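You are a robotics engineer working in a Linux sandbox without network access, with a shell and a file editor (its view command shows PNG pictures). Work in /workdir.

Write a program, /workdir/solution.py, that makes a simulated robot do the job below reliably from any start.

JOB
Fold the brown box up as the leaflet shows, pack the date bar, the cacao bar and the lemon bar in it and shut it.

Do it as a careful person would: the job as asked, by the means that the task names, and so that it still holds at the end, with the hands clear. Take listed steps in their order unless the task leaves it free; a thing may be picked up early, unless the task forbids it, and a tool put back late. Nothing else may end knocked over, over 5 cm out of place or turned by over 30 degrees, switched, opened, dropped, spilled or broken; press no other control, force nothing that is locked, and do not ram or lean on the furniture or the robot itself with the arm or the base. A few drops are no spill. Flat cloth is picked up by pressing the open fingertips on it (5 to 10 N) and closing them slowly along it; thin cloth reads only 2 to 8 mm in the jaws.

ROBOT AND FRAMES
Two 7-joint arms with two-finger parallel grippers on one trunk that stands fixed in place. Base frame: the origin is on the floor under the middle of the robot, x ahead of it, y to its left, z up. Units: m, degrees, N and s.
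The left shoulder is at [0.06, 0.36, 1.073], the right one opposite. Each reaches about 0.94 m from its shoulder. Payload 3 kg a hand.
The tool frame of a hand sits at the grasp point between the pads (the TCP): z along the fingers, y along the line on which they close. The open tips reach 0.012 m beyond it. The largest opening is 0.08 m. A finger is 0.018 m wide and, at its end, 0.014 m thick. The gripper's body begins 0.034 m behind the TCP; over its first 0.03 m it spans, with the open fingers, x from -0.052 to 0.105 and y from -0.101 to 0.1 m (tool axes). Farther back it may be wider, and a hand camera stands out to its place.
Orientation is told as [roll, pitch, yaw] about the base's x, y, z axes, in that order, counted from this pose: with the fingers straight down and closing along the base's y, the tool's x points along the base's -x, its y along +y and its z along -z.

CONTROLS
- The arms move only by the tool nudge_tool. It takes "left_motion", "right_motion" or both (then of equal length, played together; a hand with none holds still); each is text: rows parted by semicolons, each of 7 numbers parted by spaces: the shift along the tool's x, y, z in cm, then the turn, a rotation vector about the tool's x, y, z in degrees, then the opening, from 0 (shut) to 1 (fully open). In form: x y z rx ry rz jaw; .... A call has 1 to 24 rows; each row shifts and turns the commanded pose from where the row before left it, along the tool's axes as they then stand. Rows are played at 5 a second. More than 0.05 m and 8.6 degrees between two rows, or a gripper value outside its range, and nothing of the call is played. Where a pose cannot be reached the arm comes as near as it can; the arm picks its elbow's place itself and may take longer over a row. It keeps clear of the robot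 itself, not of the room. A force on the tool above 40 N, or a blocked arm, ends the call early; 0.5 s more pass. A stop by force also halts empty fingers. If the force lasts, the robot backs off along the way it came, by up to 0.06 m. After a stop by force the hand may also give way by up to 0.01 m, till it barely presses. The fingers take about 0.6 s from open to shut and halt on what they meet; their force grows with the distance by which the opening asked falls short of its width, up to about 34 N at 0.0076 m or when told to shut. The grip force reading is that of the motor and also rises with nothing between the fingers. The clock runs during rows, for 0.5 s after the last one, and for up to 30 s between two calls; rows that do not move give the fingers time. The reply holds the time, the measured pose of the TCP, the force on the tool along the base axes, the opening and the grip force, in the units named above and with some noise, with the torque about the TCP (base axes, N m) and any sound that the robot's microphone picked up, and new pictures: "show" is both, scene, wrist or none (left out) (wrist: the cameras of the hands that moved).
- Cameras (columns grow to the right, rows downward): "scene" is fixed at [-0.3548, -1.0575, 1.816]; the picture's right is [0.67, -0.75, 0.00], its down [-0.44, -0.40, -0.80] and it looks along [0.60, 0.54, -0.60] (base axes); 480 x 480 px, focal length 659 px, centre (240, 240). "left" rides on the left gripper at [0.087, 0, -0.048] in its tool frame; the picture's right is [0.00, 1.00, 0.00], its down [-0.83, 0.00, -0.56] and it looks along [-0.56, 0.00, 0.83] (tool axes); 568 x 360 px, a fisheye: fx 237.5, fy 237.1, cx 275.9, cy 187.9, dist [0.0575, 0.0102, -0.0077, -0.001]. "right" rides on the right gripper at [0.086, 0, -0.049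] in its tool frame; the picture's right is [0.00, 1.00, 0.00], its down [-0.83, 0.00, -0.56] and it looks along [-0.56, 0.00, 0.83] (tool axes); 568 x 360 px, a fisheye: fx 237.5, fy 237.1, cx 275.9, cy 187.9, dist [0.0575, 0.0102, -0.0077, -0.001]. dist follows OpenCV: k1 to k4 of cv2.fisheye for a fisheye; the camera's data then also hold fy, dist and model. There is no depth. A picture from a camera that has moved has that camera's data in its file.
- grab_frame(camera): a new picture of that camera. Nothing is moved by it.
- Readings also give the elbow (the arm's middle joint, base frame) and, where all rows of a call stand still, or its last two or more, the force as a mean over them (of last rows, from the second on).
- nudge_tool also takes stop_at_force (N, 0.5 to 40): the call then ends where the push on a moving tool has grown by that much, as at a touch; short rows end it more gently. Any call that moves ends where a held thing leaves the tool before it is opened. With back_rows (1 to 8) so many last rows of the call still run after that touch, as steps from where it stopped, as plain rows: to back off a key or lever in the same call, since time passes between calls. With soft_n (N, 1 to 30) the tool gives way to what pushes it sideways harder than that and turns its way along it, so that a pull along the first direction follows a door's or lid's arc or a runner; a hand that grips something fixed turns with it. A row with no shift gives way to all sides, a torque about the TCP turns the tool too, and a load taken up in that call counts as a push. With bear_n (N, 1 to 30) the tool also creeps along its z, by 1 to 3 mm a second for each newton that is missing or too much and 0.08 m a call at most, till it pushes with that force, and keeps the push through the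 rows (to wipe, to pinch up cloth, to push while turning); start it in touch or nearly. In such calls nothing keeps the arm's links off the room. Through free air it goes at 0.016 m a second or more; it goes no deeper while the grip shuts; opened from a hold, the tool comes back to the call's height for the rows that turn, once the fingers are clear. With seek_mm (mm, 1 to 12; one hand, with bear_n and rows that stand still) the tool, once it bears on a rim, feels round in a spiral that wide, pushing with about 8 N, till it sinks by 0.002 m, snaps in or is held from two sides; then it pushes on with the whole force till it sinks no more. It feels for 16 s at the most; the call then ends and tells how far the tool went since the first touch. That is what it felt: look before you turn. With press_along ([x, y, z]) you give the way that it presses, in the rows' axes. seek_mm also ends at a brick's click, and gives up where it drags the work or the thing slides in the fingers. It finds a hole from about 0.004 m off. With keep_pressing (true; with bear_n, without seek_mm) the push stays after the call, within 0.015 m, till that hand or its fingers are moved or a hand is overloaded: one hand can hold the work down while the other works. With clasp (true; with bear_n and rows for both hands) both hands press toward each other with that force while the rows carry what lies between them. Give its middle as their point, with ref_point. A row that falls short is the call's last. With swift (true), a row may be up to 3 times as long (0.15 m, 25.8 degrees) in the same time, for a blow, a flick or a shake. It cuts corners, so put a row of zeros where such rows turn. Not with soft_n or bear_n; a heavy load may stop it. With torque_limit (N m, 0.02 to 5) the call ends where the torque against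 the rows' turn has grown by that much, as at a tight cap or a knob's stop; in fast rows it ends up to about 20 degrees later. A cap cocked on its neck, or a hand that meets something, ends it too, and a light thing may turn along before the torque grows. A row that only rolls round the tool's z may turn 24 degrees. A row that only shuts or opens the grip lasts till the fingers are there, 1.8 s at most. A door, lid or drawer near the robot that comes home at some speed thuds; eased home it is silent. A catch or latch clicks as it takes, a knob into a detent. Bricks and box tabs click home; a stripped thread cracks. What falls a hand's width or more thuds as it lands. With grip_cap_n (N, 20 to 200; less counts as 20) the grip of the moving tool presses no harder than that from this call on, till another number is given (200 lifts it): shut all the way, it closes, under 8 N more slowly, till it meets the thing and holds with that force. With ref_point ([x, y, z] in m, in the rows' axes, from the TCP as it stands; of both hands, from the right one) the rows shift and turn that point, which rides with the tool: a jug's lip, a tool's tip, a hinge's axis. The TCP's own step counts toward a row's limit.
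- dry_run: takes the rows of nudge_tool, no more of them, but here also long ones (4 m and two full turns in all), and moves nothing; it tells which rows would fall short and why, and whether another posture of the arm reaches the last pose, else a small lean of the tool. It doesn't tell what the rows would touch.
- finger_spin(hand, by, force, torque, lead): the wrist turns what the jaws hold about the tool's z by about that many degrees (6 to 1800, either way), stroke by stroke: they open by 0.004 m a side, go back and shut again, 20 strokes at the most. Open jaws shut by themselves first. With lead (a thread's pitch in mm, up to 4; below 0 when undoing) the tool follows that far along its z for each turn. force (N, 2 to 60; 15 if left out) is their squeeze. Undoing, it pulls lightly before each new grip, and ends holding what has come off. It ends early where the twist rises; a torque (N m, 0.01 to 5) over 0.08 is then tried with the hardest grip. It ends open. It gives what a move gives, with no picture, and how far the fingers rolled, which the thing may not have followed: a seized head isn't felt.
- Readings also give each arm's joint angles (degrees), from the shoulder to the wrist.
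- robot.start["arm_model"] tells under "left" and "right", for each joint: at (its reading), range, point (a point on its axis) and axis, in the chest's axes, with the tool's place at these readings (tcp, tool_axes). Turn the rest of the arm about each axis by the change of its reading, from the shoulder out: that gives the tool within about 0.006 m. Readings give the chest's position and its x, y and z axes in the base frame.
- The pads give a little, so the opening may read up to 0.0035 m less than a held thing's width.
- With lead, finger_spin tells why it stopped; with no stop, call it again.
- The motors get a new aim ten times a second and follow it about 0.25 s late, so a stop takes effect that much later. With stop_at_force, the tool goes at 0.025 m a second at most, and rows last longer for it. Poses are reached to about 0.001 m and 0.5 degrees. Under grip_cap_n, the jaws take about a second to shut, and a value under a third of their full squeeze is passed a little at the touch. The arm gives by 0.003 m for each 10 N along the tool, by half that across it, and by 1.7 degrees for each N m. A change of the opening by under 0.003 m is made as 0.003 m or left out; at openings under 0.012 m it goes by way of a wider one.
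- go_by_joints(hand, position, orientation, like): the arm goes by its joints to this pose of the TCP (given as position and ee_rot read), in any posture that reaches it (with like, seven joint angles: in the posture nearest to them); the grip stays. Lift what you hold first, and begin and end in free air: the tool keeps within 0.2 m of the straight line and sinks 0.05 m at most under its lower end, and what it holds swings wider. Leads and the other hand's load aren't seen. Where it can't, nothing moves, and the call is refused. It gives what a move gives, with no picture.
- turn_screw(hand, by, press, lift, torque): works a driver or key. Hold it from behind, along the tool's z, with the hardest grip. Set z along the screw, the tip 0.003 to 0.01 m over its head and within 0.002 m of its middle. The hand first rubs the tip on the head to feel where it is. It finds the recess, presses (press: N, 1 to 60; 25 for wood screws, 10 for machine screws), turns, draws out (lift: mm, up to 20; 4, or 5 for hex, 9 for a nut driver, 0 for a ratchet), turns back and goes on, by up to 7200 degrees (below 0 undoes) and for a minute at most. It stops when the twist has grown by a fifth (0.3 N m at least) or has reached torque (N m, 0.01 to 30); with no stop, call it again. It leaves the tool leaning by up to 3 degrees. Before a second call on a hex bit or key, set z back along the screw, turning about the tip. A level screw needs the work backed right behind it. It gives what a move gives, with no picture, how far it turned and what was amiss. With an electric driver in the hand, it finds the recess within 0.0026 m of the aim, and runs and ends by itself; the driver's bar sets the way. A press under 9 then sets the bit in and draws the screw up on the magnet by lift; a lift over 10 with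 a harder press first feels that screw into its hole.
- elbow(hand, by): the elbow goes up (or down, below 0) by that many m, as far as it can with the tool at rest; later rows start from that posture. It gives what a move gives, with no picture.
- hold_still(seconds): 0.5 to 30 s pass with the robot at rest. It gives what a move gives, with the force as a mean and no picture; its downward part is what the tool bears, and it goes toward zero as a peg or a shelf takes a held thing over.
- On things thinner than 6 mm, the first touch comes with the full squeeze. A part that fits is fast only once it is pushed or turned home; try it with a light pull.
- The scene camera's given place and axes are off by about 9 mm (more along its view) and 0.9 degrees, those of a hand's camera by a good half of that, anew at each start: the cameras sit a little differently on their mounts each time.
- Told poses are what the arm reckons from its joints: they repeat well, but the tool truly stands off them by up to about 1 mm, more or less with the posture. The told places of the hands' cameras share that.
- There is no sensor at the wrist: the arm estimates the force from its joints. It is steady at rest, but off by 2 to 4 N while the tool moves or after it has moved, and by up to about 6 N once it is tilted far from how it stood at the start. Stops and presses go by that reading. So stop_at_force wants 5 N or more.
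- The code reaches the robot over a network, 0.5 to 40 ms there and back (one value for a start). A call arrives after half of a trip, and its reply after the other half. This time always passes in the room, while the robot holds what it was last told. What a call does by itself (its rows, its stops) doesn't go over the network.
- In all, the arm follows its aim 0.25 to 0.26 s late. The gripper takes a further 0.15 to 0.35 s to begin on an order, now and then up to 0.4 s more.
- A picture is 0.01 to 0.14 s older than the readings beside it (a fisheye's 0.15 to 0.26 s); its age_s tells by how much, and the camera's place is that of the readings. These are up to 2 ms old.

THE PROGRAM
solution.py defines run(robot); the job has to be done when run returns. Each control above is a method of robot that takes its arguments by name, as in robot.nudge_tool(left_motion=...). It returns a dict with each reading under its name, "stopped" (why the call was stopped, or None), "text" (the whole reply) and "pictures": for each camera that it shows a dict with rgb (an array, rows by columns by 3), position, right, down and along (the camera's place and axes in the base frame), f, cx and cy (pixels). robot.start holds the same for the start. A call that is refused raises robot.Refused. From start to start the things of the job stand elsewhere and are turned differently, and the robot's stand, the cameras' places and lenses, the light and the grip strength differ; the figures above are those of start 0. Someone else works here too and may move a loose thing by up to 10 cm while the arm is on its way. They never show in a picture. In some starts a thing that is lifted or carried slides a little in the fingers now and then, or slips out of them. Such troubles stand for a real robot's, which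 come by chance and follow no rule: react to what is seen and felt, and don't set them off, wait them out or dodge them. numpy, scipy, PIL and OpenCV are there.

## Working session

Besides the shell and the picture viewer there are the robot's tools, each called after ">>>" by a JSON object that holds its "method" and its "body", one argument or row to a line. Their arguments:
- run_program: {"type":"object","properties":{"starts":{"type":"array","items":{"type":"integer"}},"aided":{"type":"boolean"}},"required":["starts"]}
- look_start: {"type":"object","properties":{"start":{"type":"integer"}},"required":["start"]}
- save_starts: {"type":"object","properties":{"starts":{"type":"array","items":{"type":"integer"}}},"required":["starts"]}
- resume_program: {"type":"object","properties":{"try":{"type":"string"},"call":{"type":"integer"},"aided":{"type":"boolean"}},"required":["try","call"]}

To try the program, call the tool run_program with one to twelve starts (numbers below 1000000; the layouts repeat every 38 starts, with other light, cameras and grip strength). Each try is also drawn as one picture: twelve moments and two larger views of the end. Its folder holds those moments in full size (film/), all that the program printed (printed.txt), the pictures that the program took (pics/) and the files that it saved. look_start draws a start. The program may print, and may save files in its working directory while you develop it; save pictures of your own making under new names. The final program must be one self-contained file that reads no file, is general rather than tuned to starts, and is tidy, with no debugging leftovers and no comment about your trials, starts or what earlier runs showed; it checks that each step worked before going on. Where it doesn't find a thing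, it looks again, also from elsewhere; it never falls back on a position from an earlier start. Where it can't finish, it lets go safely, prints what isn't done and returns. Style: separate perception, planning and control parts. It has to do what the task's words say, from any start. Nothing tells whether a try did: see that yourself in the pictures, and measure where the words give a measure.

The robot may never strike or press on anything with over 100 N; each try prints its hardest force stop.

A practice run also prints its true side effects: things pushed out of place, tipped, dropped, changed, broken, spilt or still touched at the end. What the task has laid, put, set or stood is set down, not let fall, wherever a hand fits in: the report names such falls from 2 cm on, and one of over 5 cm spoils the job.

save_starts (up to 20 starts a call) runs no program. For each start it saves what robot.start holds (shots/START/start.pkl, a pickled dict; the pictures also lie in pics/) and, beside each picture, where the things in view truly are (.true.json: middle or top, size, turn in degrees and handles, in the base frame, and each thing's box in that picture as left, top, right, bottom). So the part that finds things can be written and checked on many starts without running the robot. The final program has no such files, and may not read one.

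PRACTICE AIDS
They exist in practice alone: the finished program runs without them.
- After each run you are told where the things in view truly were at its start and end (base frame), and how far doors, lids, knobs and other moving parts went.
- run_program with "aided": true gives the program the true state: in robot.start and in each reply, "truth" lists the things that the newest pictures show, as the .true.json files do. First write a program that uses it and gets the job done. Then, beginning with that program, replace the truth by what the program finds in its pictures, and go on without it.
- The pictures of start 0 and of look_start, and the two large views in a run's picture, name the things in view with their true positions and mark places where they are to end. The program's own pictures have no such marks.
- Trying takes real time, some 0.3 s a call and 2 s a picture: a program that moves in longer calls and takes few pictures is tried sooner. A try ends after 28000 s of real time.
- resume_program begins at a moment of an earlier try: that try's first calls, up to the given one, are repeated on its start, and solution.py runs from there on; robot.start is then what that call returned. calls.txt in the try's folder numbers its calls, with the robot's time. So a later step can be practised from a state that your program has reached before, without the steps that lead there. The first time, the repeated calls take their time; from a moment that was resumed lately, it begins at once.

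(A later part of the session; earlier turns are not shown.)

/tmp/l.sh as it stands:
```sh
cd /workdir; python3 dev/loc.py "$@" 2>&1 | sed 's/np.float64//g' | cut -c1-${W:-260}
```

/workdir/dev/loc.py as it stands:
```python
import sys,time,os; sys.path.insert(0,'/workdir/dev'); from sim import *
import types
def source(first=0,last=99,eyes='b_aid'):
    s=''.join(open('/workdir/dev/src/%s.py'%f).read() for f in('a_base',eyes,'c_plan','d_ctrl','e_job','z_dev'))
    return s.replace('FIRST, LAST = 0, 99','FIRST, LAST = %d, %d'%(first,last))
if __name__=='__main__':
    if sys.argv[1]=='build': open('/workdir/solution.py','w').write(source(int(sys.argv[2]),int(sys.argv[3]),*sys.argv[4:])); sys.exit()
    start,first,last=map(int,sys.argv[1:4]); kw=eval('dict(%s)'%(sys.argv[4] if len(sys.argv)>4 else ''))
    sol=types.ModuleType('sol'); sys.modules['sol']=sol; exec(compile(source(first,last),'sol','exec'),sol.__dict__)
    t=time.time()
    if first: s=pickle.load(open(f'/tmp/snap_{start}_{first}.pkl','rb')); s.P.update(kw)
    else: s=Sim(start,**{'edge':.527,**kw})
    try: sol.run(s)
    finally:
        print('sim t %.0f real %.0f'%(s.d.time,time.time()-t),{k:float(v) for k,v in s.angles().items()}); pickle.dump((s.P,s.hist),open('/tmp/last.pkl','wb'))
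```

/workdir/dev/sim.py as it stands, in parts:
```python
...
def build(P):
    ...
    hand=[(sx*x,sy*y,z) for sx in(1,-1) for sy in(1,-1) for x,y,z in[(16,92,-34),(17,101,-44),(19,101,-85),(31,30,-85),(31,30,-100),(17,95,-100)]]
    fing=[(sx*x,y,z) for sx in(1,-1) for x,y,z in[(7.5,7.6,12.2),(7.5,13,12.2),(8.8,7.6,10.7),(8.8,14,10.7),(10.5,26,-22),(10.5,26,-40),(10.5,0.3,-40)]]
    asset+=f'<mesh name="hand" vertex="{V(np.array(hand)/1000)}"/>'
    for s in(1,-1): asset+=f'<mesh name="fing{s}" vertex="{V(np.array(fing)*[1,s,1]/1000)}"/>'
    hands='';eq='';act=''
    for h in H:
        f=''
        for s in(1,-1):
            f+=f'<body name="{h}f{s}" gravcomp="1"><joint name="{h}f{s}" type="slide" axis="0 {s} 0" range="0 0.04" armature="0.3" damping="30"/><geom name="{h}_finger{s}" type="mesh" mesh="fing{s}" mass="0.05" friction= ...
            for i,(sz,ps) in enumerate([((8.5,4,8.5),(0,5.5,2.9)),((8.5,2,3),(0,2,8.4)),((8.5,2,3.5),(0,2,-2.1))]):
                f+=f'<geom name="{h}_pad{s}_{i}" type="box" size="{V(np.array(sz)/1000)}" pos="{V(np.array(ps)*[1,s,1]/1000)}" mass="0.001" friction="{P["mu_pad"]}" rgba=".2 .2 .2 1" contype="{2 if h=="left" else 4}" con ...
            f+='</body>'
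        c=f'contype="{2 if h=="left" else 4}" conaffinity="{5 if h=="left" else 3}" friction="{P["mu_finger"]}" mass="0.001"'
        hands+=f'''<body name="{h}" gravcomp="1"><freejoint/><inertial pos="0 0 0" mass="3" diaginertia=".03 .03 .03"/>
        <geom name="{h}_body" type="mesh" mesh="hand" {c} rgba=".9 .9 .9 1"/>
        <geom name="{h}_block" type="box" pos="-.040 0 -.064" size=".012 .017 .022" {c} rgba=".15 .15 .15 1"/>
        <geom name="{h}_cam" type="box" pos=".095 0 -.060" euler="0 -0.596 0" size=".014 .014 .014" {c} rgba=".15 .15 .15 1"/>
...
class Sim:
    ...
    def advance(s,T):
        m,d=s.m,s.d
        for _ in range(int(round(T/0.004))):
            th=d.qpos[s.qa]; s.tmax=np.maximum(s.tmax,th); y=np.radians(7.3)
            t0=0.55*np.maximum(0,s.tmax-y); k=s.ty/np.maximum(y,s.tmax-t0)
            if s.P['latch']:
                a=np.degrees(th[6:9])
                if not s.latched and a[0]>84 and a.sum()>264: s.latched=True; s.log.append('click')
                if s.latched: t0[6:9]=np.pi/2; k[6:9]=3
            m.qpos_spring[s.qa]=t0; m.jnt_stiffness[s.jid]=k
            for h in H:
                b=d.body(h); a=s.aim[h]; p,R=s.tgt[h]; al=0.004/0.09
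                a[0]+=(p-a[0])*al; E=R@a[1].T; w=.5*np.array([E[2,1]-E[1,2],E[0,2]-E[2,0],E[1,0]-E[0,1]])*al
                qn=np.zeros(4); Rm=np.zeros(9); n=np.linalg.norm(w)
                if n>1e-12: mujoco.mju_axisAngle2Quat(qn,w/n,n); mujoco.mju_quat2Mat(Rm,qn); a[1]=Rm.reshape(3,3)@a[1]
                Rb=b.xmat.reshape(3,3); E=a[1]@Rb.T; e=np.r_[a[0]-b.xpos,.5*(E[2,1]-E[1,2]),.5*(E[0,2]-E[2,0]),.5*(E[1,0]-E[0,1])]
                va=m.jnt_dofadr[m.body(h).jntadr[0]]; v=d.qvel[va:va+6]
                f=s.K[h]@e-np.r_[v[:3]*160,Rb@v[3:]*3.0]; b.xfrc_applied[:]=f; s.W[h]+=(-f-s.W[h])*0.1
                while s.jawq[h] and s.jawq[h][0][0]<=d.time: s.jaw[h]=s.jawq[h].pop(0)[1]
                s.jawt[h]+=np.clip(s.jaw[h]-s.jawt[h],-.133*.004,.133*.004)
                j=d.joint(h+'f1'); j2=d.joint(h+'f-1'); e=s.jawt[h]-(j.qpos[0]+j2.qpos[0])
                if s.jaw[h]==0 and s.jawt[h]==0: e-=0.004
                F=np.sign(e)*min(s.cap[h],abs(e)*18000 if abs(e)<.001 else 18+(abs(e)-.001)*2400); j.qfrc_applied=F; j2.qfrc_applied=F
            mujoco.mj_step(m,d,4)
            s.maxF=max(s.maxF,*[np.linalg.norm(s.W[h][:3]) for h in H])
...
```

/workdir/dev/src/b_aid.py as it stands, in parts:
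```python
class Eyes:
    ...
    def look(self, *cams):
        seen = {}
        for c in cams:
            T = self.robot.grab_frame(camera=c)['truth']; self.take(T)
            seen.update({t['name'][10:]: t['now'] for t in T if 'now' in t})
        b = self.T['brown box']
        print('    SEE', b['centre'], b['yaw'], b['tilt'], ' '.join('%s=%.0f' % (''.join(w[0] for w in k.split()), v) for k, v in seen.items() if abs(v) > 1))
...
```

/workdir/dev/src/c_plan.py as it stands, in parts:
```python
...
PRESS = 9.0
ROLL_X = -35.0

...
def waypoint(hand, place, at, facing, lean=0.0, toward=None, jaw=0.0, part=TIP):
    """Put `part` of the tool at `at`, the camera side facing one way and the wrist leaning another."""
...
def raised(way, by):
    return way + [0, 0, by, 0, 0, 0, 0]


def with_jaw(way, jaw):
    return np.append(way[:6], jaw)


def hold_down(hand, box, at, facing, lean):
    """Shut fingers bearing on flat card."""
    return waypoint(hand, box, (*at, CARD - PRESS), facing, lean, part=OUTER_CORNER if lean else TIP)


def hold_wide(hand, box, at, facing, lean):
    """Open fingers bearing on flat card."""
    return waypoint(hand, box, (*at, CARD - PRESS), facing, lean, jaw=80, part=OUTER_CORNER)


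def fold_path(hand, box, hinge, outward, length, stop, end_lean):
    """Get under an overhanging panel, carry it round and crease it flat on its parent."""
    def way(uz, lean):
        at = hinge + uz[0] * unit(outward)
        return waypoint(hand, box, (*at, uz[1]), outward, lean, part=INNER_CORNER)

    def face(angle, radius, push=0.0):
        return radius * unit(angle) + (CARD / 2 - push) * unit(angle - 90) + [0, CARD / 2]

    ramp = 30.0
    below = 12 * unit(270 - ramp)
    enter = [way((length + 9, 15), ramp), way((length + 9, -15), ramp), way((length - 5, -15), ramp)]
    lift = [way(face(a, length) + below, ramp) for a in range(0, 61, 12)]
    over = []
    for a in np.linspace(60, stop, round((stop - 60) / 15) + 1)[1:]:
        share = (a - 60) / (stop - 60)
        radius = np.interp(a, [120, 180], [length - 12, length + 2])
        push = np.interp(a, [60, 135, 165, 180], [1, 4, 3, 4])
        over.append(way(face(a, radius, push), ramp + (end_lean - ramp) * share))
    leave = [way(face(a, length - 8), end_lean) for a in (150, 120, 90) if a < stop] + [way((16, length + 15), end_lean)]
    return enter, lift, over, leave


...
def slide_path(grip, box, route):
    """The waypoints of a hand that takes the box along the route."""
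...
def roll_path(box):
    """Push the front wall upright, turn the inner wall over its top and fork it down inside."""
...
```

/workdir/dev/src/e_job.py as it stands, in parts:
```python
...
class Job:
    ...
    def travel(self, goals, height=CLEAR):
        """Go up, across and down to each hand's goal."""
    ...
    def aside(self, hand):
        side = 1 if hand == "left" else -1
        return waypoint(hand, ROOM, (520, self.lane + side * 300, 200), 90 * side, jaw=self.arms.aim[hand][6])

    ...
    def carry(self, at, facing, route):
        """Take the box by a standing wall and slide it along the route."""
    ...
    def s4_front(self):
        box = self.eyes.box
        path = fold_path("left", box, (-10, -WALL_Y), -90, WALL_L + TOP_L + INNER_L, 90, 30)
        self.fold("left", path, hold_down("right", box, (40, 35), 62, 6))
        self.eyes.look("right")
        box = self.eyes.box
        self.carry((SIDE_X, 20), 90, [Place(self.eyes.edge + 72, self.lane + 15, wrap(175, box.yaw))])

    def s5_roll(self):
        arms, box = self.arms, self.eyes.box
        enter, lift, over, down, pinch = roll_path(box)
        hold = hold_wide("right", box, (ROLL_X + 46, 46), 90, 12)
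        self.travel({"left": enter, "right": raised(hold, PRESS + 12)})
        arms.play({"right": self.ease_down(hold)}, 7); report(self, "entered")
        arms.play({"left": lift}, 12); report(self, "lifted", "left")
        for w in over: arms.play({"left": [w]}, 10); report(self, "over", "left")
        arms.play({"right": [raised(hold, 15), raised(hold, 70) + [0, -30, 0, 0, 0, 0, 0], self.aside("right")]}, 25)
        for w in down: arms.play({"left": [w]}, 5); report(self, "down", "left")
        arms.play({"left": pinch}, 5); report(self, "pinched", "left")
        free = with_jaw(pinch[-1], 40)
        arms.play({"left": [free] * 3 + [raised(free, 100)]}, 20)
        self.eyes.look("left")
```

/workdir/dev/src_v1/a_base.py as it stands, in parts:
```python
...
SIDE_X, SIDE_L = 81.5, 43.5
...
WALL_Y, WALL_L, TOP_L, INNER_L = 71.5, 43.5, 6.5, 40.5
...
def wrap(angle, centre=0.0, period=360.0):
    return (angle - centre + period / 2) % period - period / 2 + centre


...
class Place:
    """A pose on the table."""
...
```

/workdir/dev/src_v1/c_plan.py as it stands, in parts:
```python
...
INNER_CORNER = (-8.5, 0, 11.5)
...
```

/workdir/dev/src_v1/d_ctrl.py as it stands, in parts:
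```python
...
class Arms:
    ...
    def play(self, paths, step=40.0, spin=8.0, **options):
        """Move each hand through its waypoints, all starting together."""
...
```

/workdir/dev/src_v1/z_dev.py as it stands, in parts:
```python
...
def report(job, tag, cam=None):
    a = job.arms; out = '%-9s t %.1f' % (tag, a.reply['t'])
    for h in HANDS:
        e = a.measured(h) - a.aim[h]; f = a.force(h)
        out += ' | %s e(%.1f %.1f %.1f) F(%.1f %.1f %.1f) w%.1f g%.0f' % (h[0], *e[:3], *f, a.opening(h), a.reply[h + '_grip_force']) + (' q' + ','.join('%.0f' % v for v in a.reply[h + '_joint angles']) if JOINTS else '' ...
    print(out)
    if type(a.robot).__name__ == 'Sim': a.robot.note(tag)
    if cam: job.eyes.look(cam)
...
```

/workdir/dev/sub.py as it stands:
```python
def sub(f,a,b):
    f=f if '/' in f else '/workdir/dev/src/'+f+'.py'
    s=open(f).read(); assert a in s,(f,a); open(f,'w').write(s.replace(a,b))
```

View /workdir/dev/v/f.png

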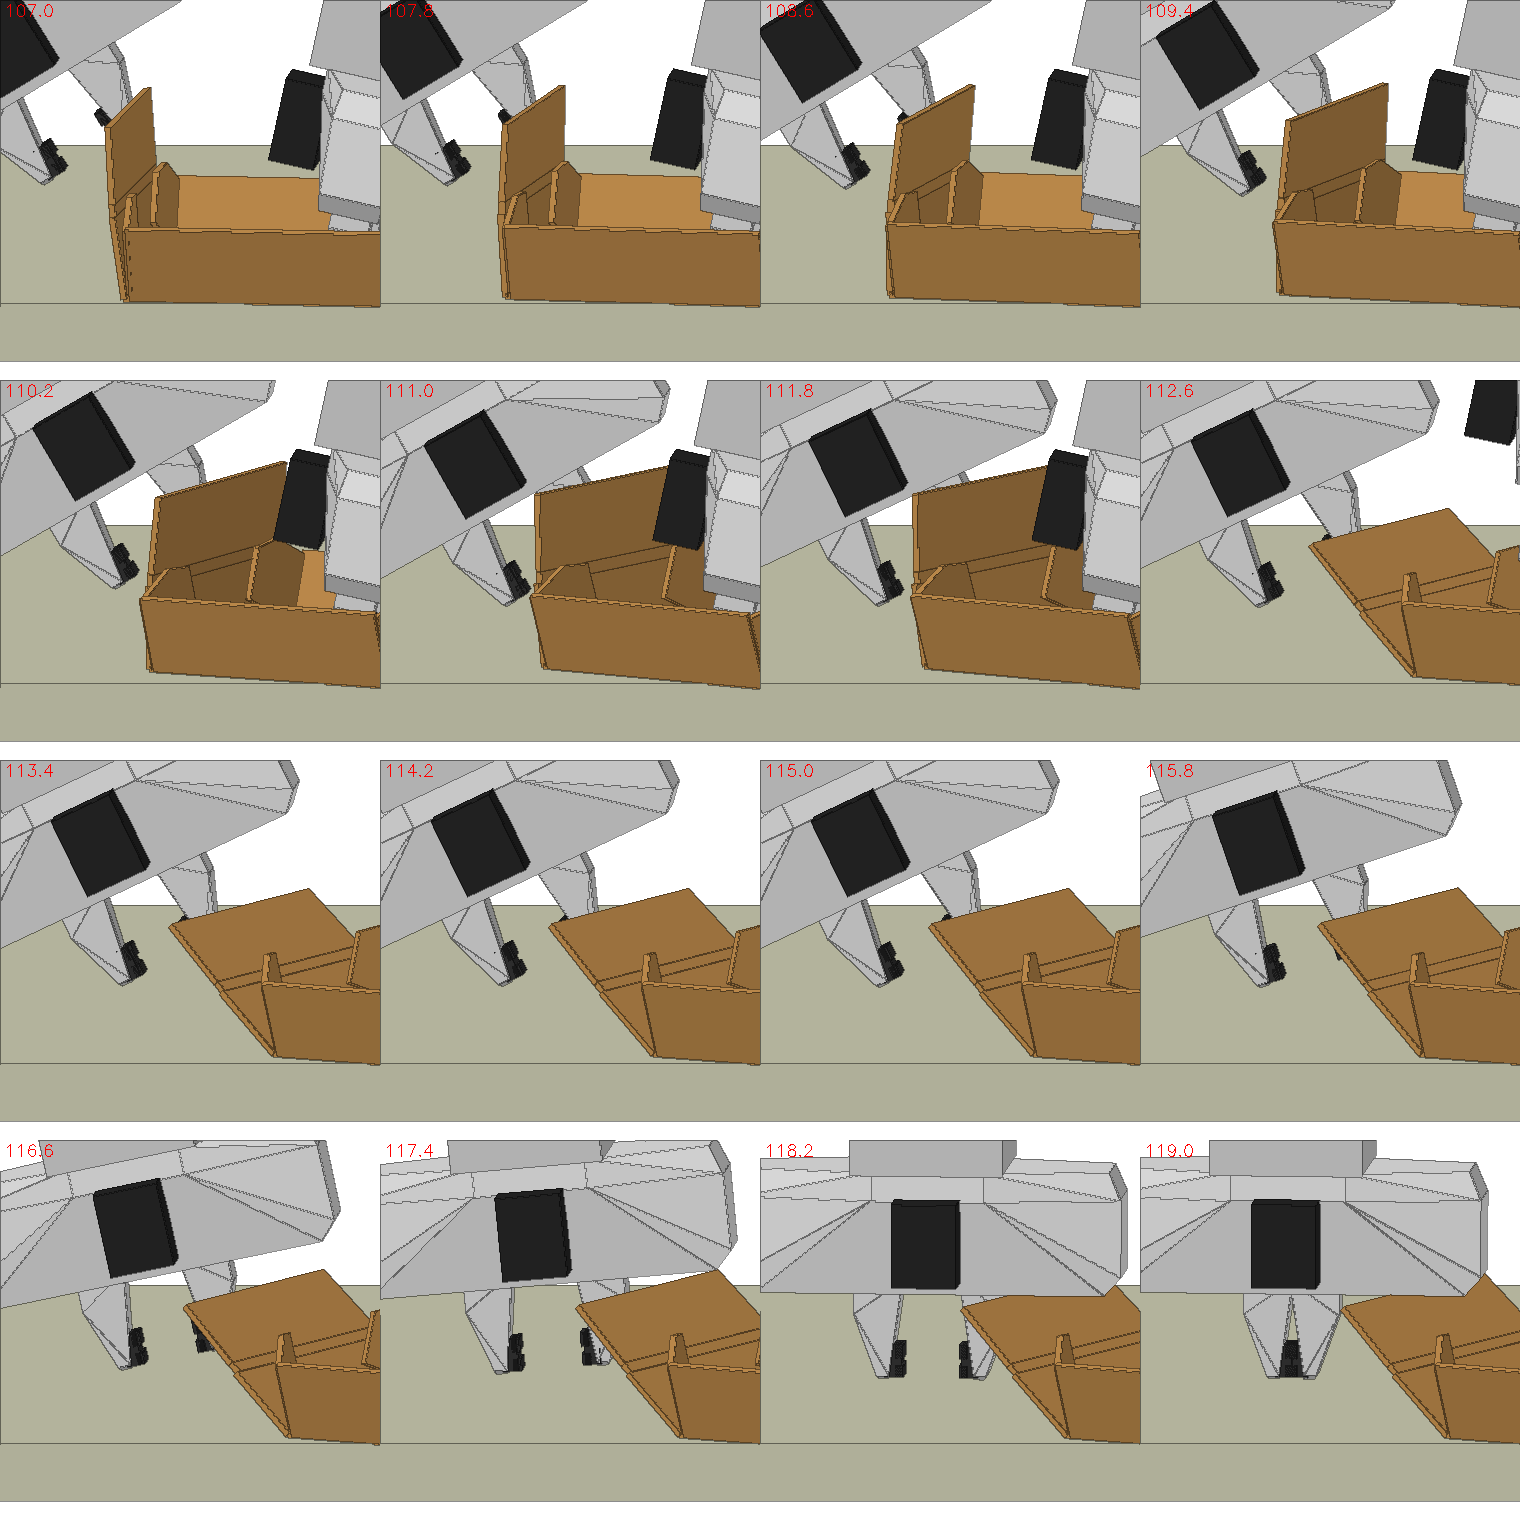

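```bash
cd /workdir; python3 - <<'E'
import sys; sys.path.insert(0,'dev')
from sub import sub
sub('dev/sim.py','abs(e)*18000 if abs(e)<.001 else 18+(abs(e)-.001)*2400); j.qfrc','abs(e)*9000 if abs(e)<.002 else 18+(abs(e)-.002)*2800); j.qfrc')
sub('dev/sim.py','armature="0.3" damping="30"','armature="0.5" damping="90"')
sub('c_plan','ROLL_X = -35.0','ROLL_X = 20.0')
s=open('dev/src/c_plan.py').read()
i=s.index('def hold_wide'); j=s.index('def fold_path')
open('dev/src/c_plan.py','w').write(s[:i]+s[j:])
s=open('dev/src/e_job.py').read()
i=s.index('        self.carry((SIDE_X, 20), 90, [Place(self.eyes.edge + 72')
s=s[:i]+'''
    def s5_roll(self):
        arms, box = self.arms, self.eyes.box
        goal = Place(self.eyes.edge + 100, self.lane + 15, wrap(175, box.yaw))
        grip = waypoint("right", box, (SIDE_X + 1, 42, 20), 90, 14, jaw=56)
        self.travel({"right": grip, "left": self.aside("left")})
        arms.play({"right": [with_jaw(grip, 0)] * 3}); report(self, "gripped")
        path = slide_path(with_jaw(grip, 0), box, [goal])
        hold = raised(path[-1], -3)
        arms.play({"right": path + [hold]}); report(self, "carried", "right")
        enter, lift, over, down, pinch = roll_path(goal)
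        self.travel({"left": enter})
        arms.play({"left": lift}, 12); report(self, "lifted", "left")
        for w in over: arms.play({"left": [w]}, 10); report(self, "over", "left")
        free = with_jaw(hold, 30)
        arms.play({"right": [free] * 3 + [raised(free, 45) + [0, -15, 0, 0, 0, 0, 0], self.aside("right")]}, 25)
        for w in down: arms.play({"left": [w]}, 5); report(self, "down", "left")
        arms.play({"left": pinch}, 5); report(self, "pinched", "left")
        free = with_jaw(pinch[-1], 40)
        arms.play({"left": [free] * 3 + [raised(free, 100)]}, 20)
        self.eyes.look("left")


'''
open('dev/src/e_job.py','w').write(s)
E
bash /tmp/l.sh 1 0 4 | tail -n 9; bash /tmp/l.sh 1 5 5 v=1; python3 dev/film.py 103 117 16 "az=0,el=8,span=0.2,centre=(.6,-.14,.79)"
```

```text
== s4_front
   -- hand gap (19, 61.5, 'left_body', 'right_body') arm gap (49, 73.5, (6, 4), '48,39,1,110,23,20,-45', '-7,31,17,126,13,22,-111') touch {} maxF 15
entered   t 83.0 | l e(-0.0 0.1 -0.2) F(-1.6 -0.5 0.2) w-1.6 g19 | r e(0.6 0.2 9.2) F(-3.4 0.3 16.6) w-1.5 g19
lifted    t 85.7 | l e(-1.1 -0.4 -0.9) F(-2.0 -0.1 -0.8) w-1.5 g19 | r e(2.1 0.2 9.2) F(-1.0 0.4 16.1) w-1.5 g19
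over      t 87.0 | l e(-1.4 -0.9 -0.7) F(-2.7 -0.7 -1.1) w-1.5 g19 | r e(2.2 0.3 9.2) F(-0.7 1.1 16.1) w-1.5 g19
    SEE [(0.5397), (-0.1901), (0.7415)] -89.5 0.0 rs=65 ls=66 rfe=88 lfe=88 rbe=63 lbe=63 fw=86 wt=4 iw=3
    SEE [(0.5401), (-0.1898), (0.7415)] -89.7 0.0 rs=67 ls=68 rfe=64 lfe=65 rbe=63 lbe=63 fw=42
   -- hand gap (9,) arm gap (2, 86.5, (6, 5), '98,48,-43,110,8,19,63', '3,33,9,126,-3,24,-137') touch {} maxF 16
sim t 88 real 28 {'right side': 67.3, 'left side': 68.1, 'right front ear': 64.4, 'left front ear': 65.1, 'right back ear': 62.9, 'left back ear': 63.0, 'front wall': 42.1, 'wall top': -0.0, 'inner wall': -0.0, 'back wall': 0.0, 'lid': -0.0, 'right lid wing': 
== s5_roll
gripped   t 93.2 | l e(0.0 0.0 -0.1) F(-0.3 -1.5 -0.6) w-1.6 g19 | r e(0.3 0.4 0.8) F(-0.5 0.5 2.5) w3.0 g32
         {'right_pad1_1|right_side': 13.2, 'right_pad1_2|right_side': 18.6, 'right_pad-1_1|right_side': 18.8, 'right_pad-1_2|right_side': 13.4, 'front_wall|right_front_ear': 0.5}
carried   t 96.5 | l e(0.0 0.0 -0.1) F(-0.3 -1.1 -0.4) w-1.6 g19 | r e(0.9 -1.0 3.7) F(0.4 -1.7 7.3) w3.0 g32
         {'right_pad1_1|right_side': 14.0, 'right_pad1_2|right_side': 18.1, 'right_pad-1_1|right_side': 17.9, 'right_pad-1_2|right_side': 13.9, 'front_wall|right_front_ear': 0.8}
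    SEE [(0.627), (-0.1852), (0.7415)] 175.1 0.0 rs=90 ls=68 rfe=86 lfe=64 rbe=63 lbe=63 fw=42
lifted    t 103.4 | l e(0.6 1.7 -1.2) F(0.6 3.3 -1.0) w30.9 g1 | r e(1.0 -0.9 3.6) F(0.2 -1.2 7.4) w3.0 g32
         {'right_pad1_1|right_side': 13.9, 'right_pad1_2|right_side': 18.1, 'right_pad-1_1|right_side': 18.0, 'right_pad-1_2|right_side': 13.9, 'front_wall|right_front_ear': 0.3, 'front_wall|left_front_ear': 0.3, 'inner_wall|left_finger1': 2.2}
    SEE [(0.6273), (-0.1855), (0.7417)] 174.9 0.1 rs=90 ls=65 rfe=90 lfe=88 rbe=63 lbe=63 fw=86 wt=3 iw=3
over      t 104.3 | l e(1.4 3.5 -0.9) F(1.7 5.9 0.5) w30.7 g2 | r e(1.0 -1.6 3.7) F(0.6 -2.8 7.1) w3.0 g32
         {'right_pad1_1|right_side': 13.1, 'right_pad1_2|right_side': 18.8, 'right_pad-1_1|right_side': 18.8, 'right_pad-1_2|right_side': 13.1, 'front_wall|right_front_ear': 4.8, 'inner_wall|left_front_ear': 0.5, 'inner_wall|left_finger1': 5.0}
    SEE [(0.6275), (-0.1866), (0.7417)] 174.6 0.1 rs=90 ls=66 rfe=90 lfe=94 rbe=63 lbe=63 fw=90 wt=13 iw=6
over      t 105.2 | l e(1.5 3.6 -0.4) F(1.4 7.0 0.5) w30.7 g2 | r e(1.1 -2.0 3.7) F(0.2 -3.0 7.0) w3.0 g32
         {'right_pad1_1|right_side': 12.0, 'right_pad1_2|right_side': 19.9, 'right_pad-1_1|right_side': 19.9, 'right_pad-1_2|right_side': 12.0, 'front_wall|right_front_ear': 5.0, 'inner_wall|left_front_ear': 0.7, 'inner_wall|left_finger1': 4.7}
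    SEE [(0.6276), (-0.1872), (0.7417)] 174.5 0.1 rs=90 ls=70 rfe=90 lfe=100 rbe=63 lbe=63 fw=90 wt=34 iw=6
over      t 106.1 | l e(1.5 2.9 1.3) F(0.4 6.0 3.4) w30.8 g1 | r e(1.1 -2.0 3.6) F(0.2 -3.0 7.2) w3.0 g32
         {'right_pad1_1|right_side': 11.6, 'right_pad1_2|right_side': 20.4, 'right_pad-1_1|right_side': 20.3, 'right_pad-1_2|right_side': 11.5, 'front_wall|right_front_ear': 5.2, 'inner_wall|left_front_ear': 1.5, 'inner_wall|left_finger1': 5.3}
    SEE [(0.6276), (-0.1872), (0.7415)] 174.5 0.0 rs=90 ls=75 rfe=90 lfe=105 rbe=63 lbe=63 fw=90 wt=53 iw=6
over      t 107.0 | l e(1.7 3.4 3.6) F(-0.2 6.5 7.0) w30.8 g1 | r e(1.1 -2.1 3.6) F(0.7 -2.9 7.0) w3.0 g32
         {'right_pad1_1|right_side': 11.8, 'right_pad1_2|right_side': 20.1, 'right_pad-1_1|right_side': 20.1, 'right_pad-1_2|right_side': 11.9, 'front_wall|right_front_ear': 6.1, 'inner_wall|left_front_ear': 2.7, 'inner_wall|left_pad1_1': 7.3}
    SEE [(0.6277), (-0.1873), (0.7415)] 174.4 0.0 rs=90 ls=84 rfe=90 lfe=110 rbe=63 lbe=63 fw=90 wt=74 iw=6
over      t 107.7 | l e(1.5 0.3 5.3) F(-0.2 1.1 8.4) w31.1 g1 | r e(1.1 -2.1 3.6) F(0.5 -3.4 6.6) w3.0 g32
         {'right_pad1_1|right_side': 11.7, 'right_pad1_2|right_side': 20.2, 'right_pad-1_1|right_side': 20.2, 'right_pad-1_2|right_side': 11.8, 'front_wall|right_front_ear': 1.3, 'inner_wall|left_front_ear': 2.7, 'inner_wall|left_pad1_1': 7.6}
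    SEE [(0.6277), (-0.1873), (0.7415)] 174.4 0.0 rs=90 ls=84 rfe=90 lfe=110 rbe=63 lbe=63 fw=90 wt=76 iw=6
down      t 112.5 | l e(1.4 -0.1 5.5) F(0.3 1.9 8.4) w31.1 g0 | r e(0.3 0.0 0.1) F(-0.0 1.3 -0.3) w-1.6 g19
         {'front_wall|right_front_ear': 0.8, 'right_front_ear|wall_top': 3.6, 'front_wall|left_front_ear': 2.0, 'left_front_ear|wall_top': 4.1, 'inner_wall|left_pad1_1': 7.2}
    SEE [(0.6276), (-0.188), (0.7415)] 174.4 0.0 rs=90 ls=90 rfe=90 lfe=90 rbe=63 lbe=63 fw=90 wt=93 iw=7
down      t 113.4 | l e(1.8 -0.2 6.1) F(1.2 1.5 8.6) w31.0 g0 | r e(0.3 0.0 0.1) F(-0.2 0.9 -0.1) w-1.6 g19
         {'right_front_ear|wall_top': 4.0, 'front_wall|left_front_ear': 0.6, 'left_front_ear|wall_top': 7.9, 'inner_wall|left_pad1_1': 6.6}
    SEE [(0.6278), (-0.1881), (0.7415)] 174.4 0.0 rs=90 ls=90 rfe=90 lfe=90 rbe=63 lbe=63 fw=90 wt=96 iw=22
down      t 114.3 | l e(1.8 -0.9 5.2) F(1.3 -0.4 7.6) w31.1 g1 | r e(0.3 0.0 0.1) F(-0.2 1.2 -0.4) w-1.6 g19
         {'front_wall|right_front_ear': 0.4, 'right_front_ear|wall_top': 3.6, 'front_wall|left_front_ear': 0.4, 'left_front_ear|wall_top': 3.7, 'front_wall|left_pad-1_2': 0.6, 'inner_wall|left_pad1_1': 5.0}
    SEE [(0.628), (-0.1882), (0.7415)] 174.4 0.0 rs=90 ls=90 rfe=90 lfe=90 rbe=63 lbe=63 fw=89 wt=96 iw=38
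  > sound: click
pinched   t 116.0 | l e(0.5 -1.5 3.3) F(0.2 -2.5 3.5) w9.4 g34 | r e(0.3 0.0 0.1) F(-0.1 1.3 -0.3) w-1.6 g19
         {'front_wall|right_front_ear': 0.5, 'right_front_ear|wall_top': 1.6, 'inner_wall|right_front_ear': 2.9, 'front_wall|left_front_ear': 0.5, 'left_front_ear|wall_top': 1.5, 'inner_wall|left_front_ear': 2.9, 'front_wall|left_pad-1_2': 33.1, 'inner_wall|le
    SEE [(0.6278), (-0.1869), (0.7415)] 175.0 0.0 rs=89 ls=89 rfe=90 lfe=90 rbe=63 lbe=63 fw=90 wt=90 iw=90
    SEE [(0.6278), (-0.1868), (0.7415)] 175.0 0.0 rs=89 ls=89 rfe=90 lfe=90 rbe=63 lbe=63 fw=90 wt=90 iw=90
   -- hand gap (24, 108.1, 'left_body', 'right_wrist') arm gap (12, 88.1, (6, 4), '99,40,-43,116,3,20,56', '2,29,10,127,-3,27,-138') touch {} maxF 14
sim t 118 real 9 {'right side': 89.1, 'left side': 89.1, 'right front ear': 89.8, 'left front ear': 89.8, 'right back ear': 63.0, 'left back ear': 63.0, 'front wall': 89.7, 'wall top': 89.9, 'inner wall': 90.0, 'back wall': 0.0, 'lid': 0.0, 'right lid wing': -
```

View /workdir/dev/v/f.png

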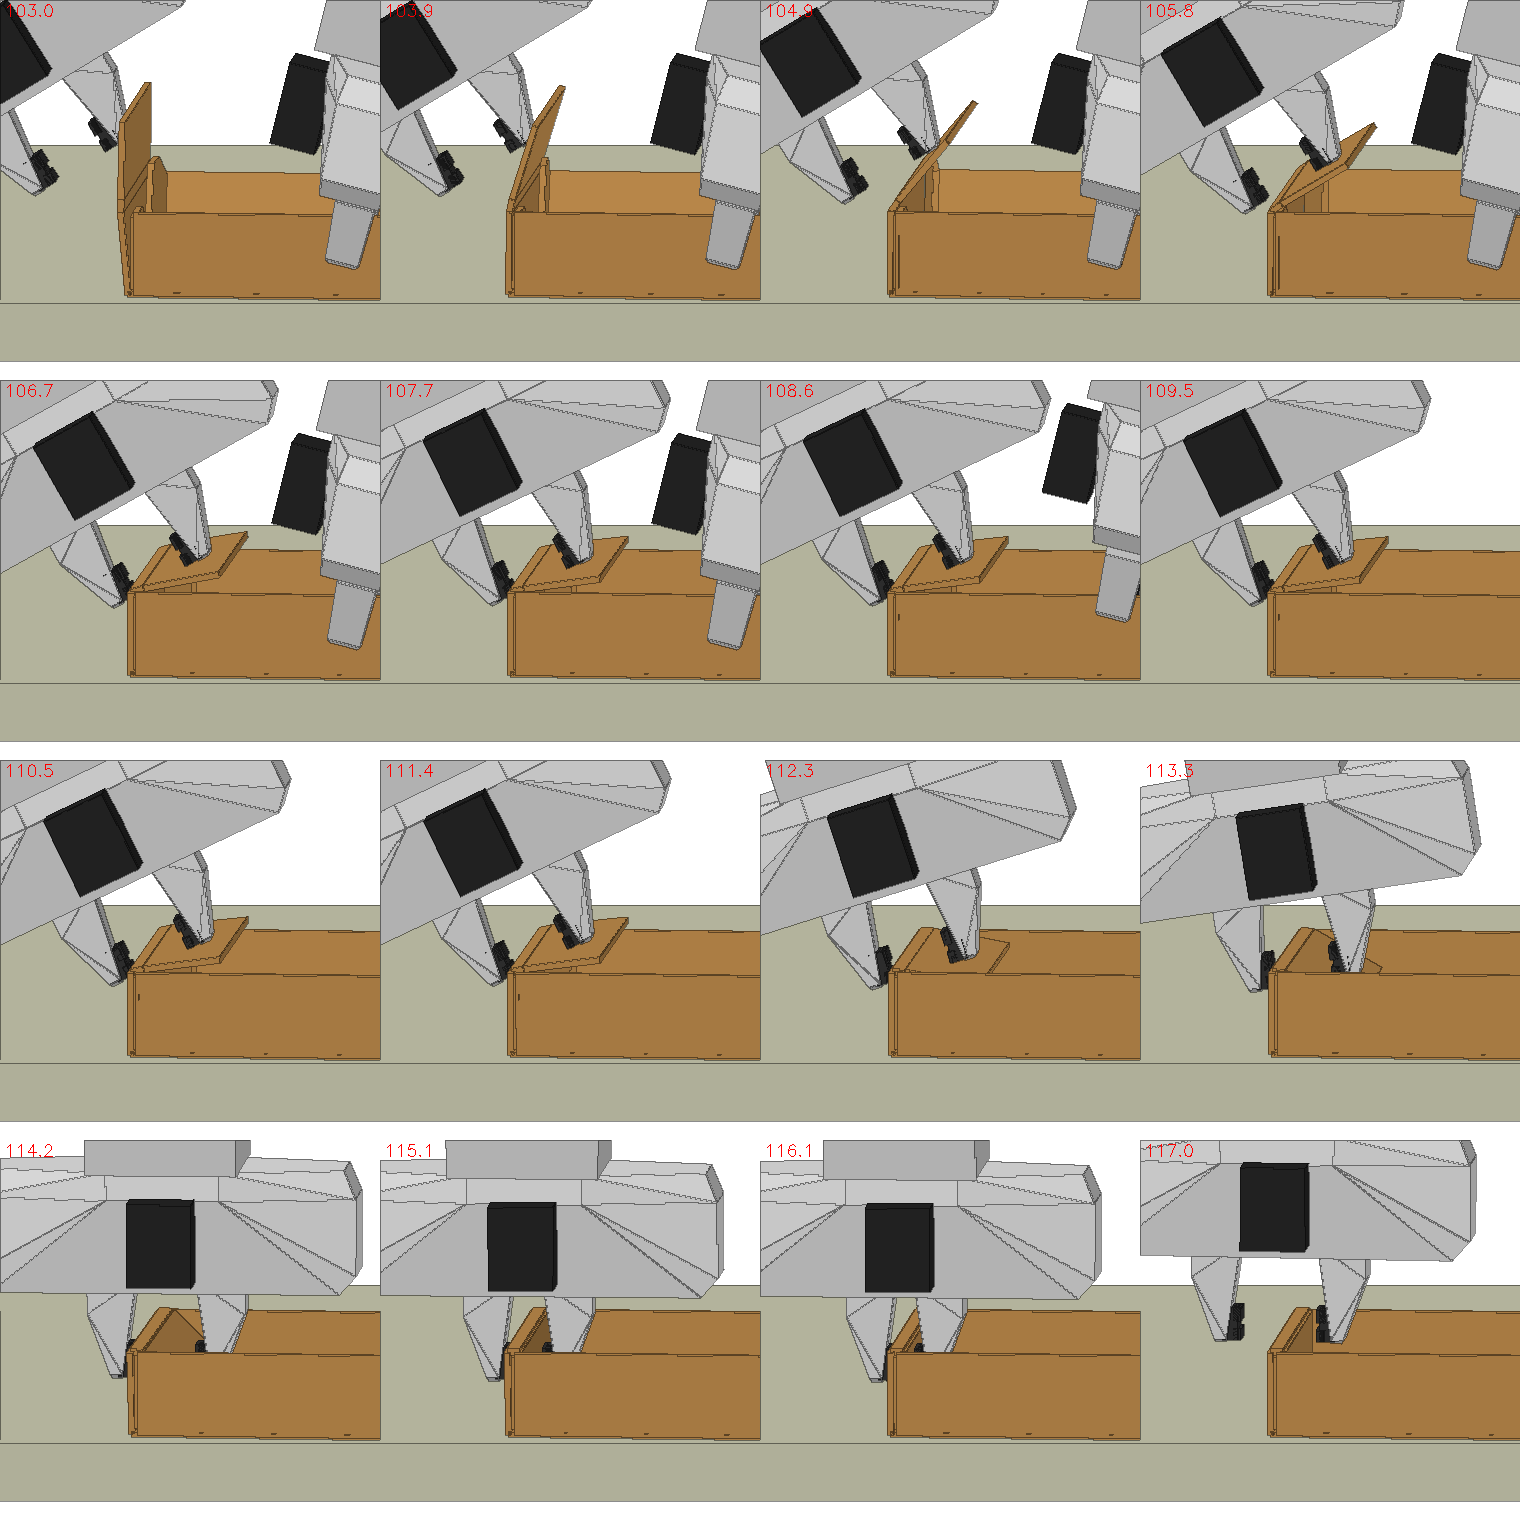

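```bash
cd /workdir; python3 - <<'E'
import sys; sys.path.insert(0,'dev')
from sub import sub
sub('c_plan','def fold_path(hand, box, hinge, outward, length, stop, end_lean):','def fold_path(hand, box, hinge, outward, length, stop, end_lean, skew=0.0):')
sub('c_plan','''        return waypoint(hand, box, (*at, uz[1]), outward, lean, part=INNER_CORNER)''','''        toward = outward + np.degrees(np.arctan2(skew, lean))
        return waypoint(hand, box, (*at, uz[1]), outward, np.hypot(lean, skew), toward, part=INNER_CORNER)''')
sub('e_job','WALL_L + TOP_L + INNER_L, 90, 30)','WALL_L + TOP_L + INNER_L, 90, 30, -14)')
sub('e_job','hold_down("right", box, (40, 35), 62, 6)','hold_down("right", box, (32, 38), 50, 8)')
sub('e_job','''"swung", "left")''','''"swung", "left"); self.eyes.look("right")''')
sub('e_job','''* 3 for hand, path in paths.items()}, 20); report(self, "gripped", "left")''','''* 3 for hand, path in paths.items()}, 20); report(self, "gripped")''')
E
bash /tmp/l.sh 1 4 5 | grep -E "gap|LIMIT|SEE|=="; python3 dev/loc.py build 0 5
```

```text
== s4_front
    SEE [(0.5378), (-0.1901), (0.7415)] -89.3 0.0 rs=65 ls=66 rfe=89 lfe=89 rbe=63 lbe=63 fw=88 wt=4 iw=3
    SEE [(0.5385), (-0.1895), (0.7415)] -89.7 0.0 rs=67 ls=68 rfe=65 lfe=66 rbe=63 lbe=63 fw=43
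== s5_roll
   -- hand gap (9,) arm gap (20, 86.5, (6, 5), '93,46,-35,116,29,0,44', '3,34,10,124,1,25,-129') touch {} maxF 15
    SEE [(0.627), (-0.1853), (0.7415)] 175.1 0.0 rs=90 ls=68 rfe=87 lfe=65 rbe=63 lbe=63 fw=43
    SEE [(0.6272), (-0.1855), (0.7417)] 174.9 0.1 rs=90 ls=65 rfe=90 lfe=88 rbe=63 lbe=63 fw=86 wt=3 iw=3
    SEE [(0.6274), (-0.1867), (0.7417)] 174.6 0.1 rs=90 ls=66 rfe=90 lfe=94 rbe=63 lbe=63 fw=90 wt=13 iw=6
    SEE [(0.6276), (-0.1873), (0.7417)] 174.5 0.1 rs=90 ls=70 rfe=90 lfe=100 rbe=63 lbe=63 fw=90 wt=34 iw=6
    SEE [(0.6276), (-0.1873), (0.7415)] 174.5 0.0 rs=90 ls=75 rfe=90 lfe=105 rbe=63 lbe=63 fw=90 wt=53 iw=6
    SEE [(0.6276), (-0.1874), (0.7415)] 174.4 0.0 rs=90 ls=84 rfe=90 lfe=110 rbe=63 lbe=63 fw=90 wt=74 iw=6
    SEE [(0.6276), (-0.1874), (0.7415)] 174.4 0.0 rs=90 ls=84 rfe=90 lfe=110 rbe=63 lbe=63 fw=90 wt=76 iw=6
    SEE [(0.6276), (-0.1881), (0.7415)] 174.5 0.0 rs=90 ls=90 rfe=90 lfe=90 rbe=63 lbe=63 fw=90 wt=93 iw=7
    SEE [(0.6276), (-0.1881), (0.7415)] 174.4 0.0 rs=90 ls=90 rfe=90 lfe=90 rbe=63 lbe=63 fw=90 wt=96 iw=23
    SEE [(0.6279), (-0.1881), (0.7415)] 174.4 0.0 rs=90 ls=90 rfe=90 lfe=90 rbe=63 lbe=63 fw=88 wt=96 iw=39
    SEE [(0.6276), (-0.1869), (0.7415)] 175.0 0.0 rs=89 ls=89 rfe=90 lfe=90 rbe=63 lbe=63 fw=90 wt=90 iw=90
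    SEE [(0.6276), (-0.1869), (0.7415)] 175.0 0.0 rs=89 ls=89 rfe=90 lfe=90 rbe=63 lbe=63 fw=90 wt=90 iw=90
   -- hand gap (24, 108.3, 'left_body', 'right_wrist') arm gap (31, 88.1, (6, 4), '96,38,-38,122,24,3,39', '3,30,10,126,1,28,-129') touch {} maxF 14
```

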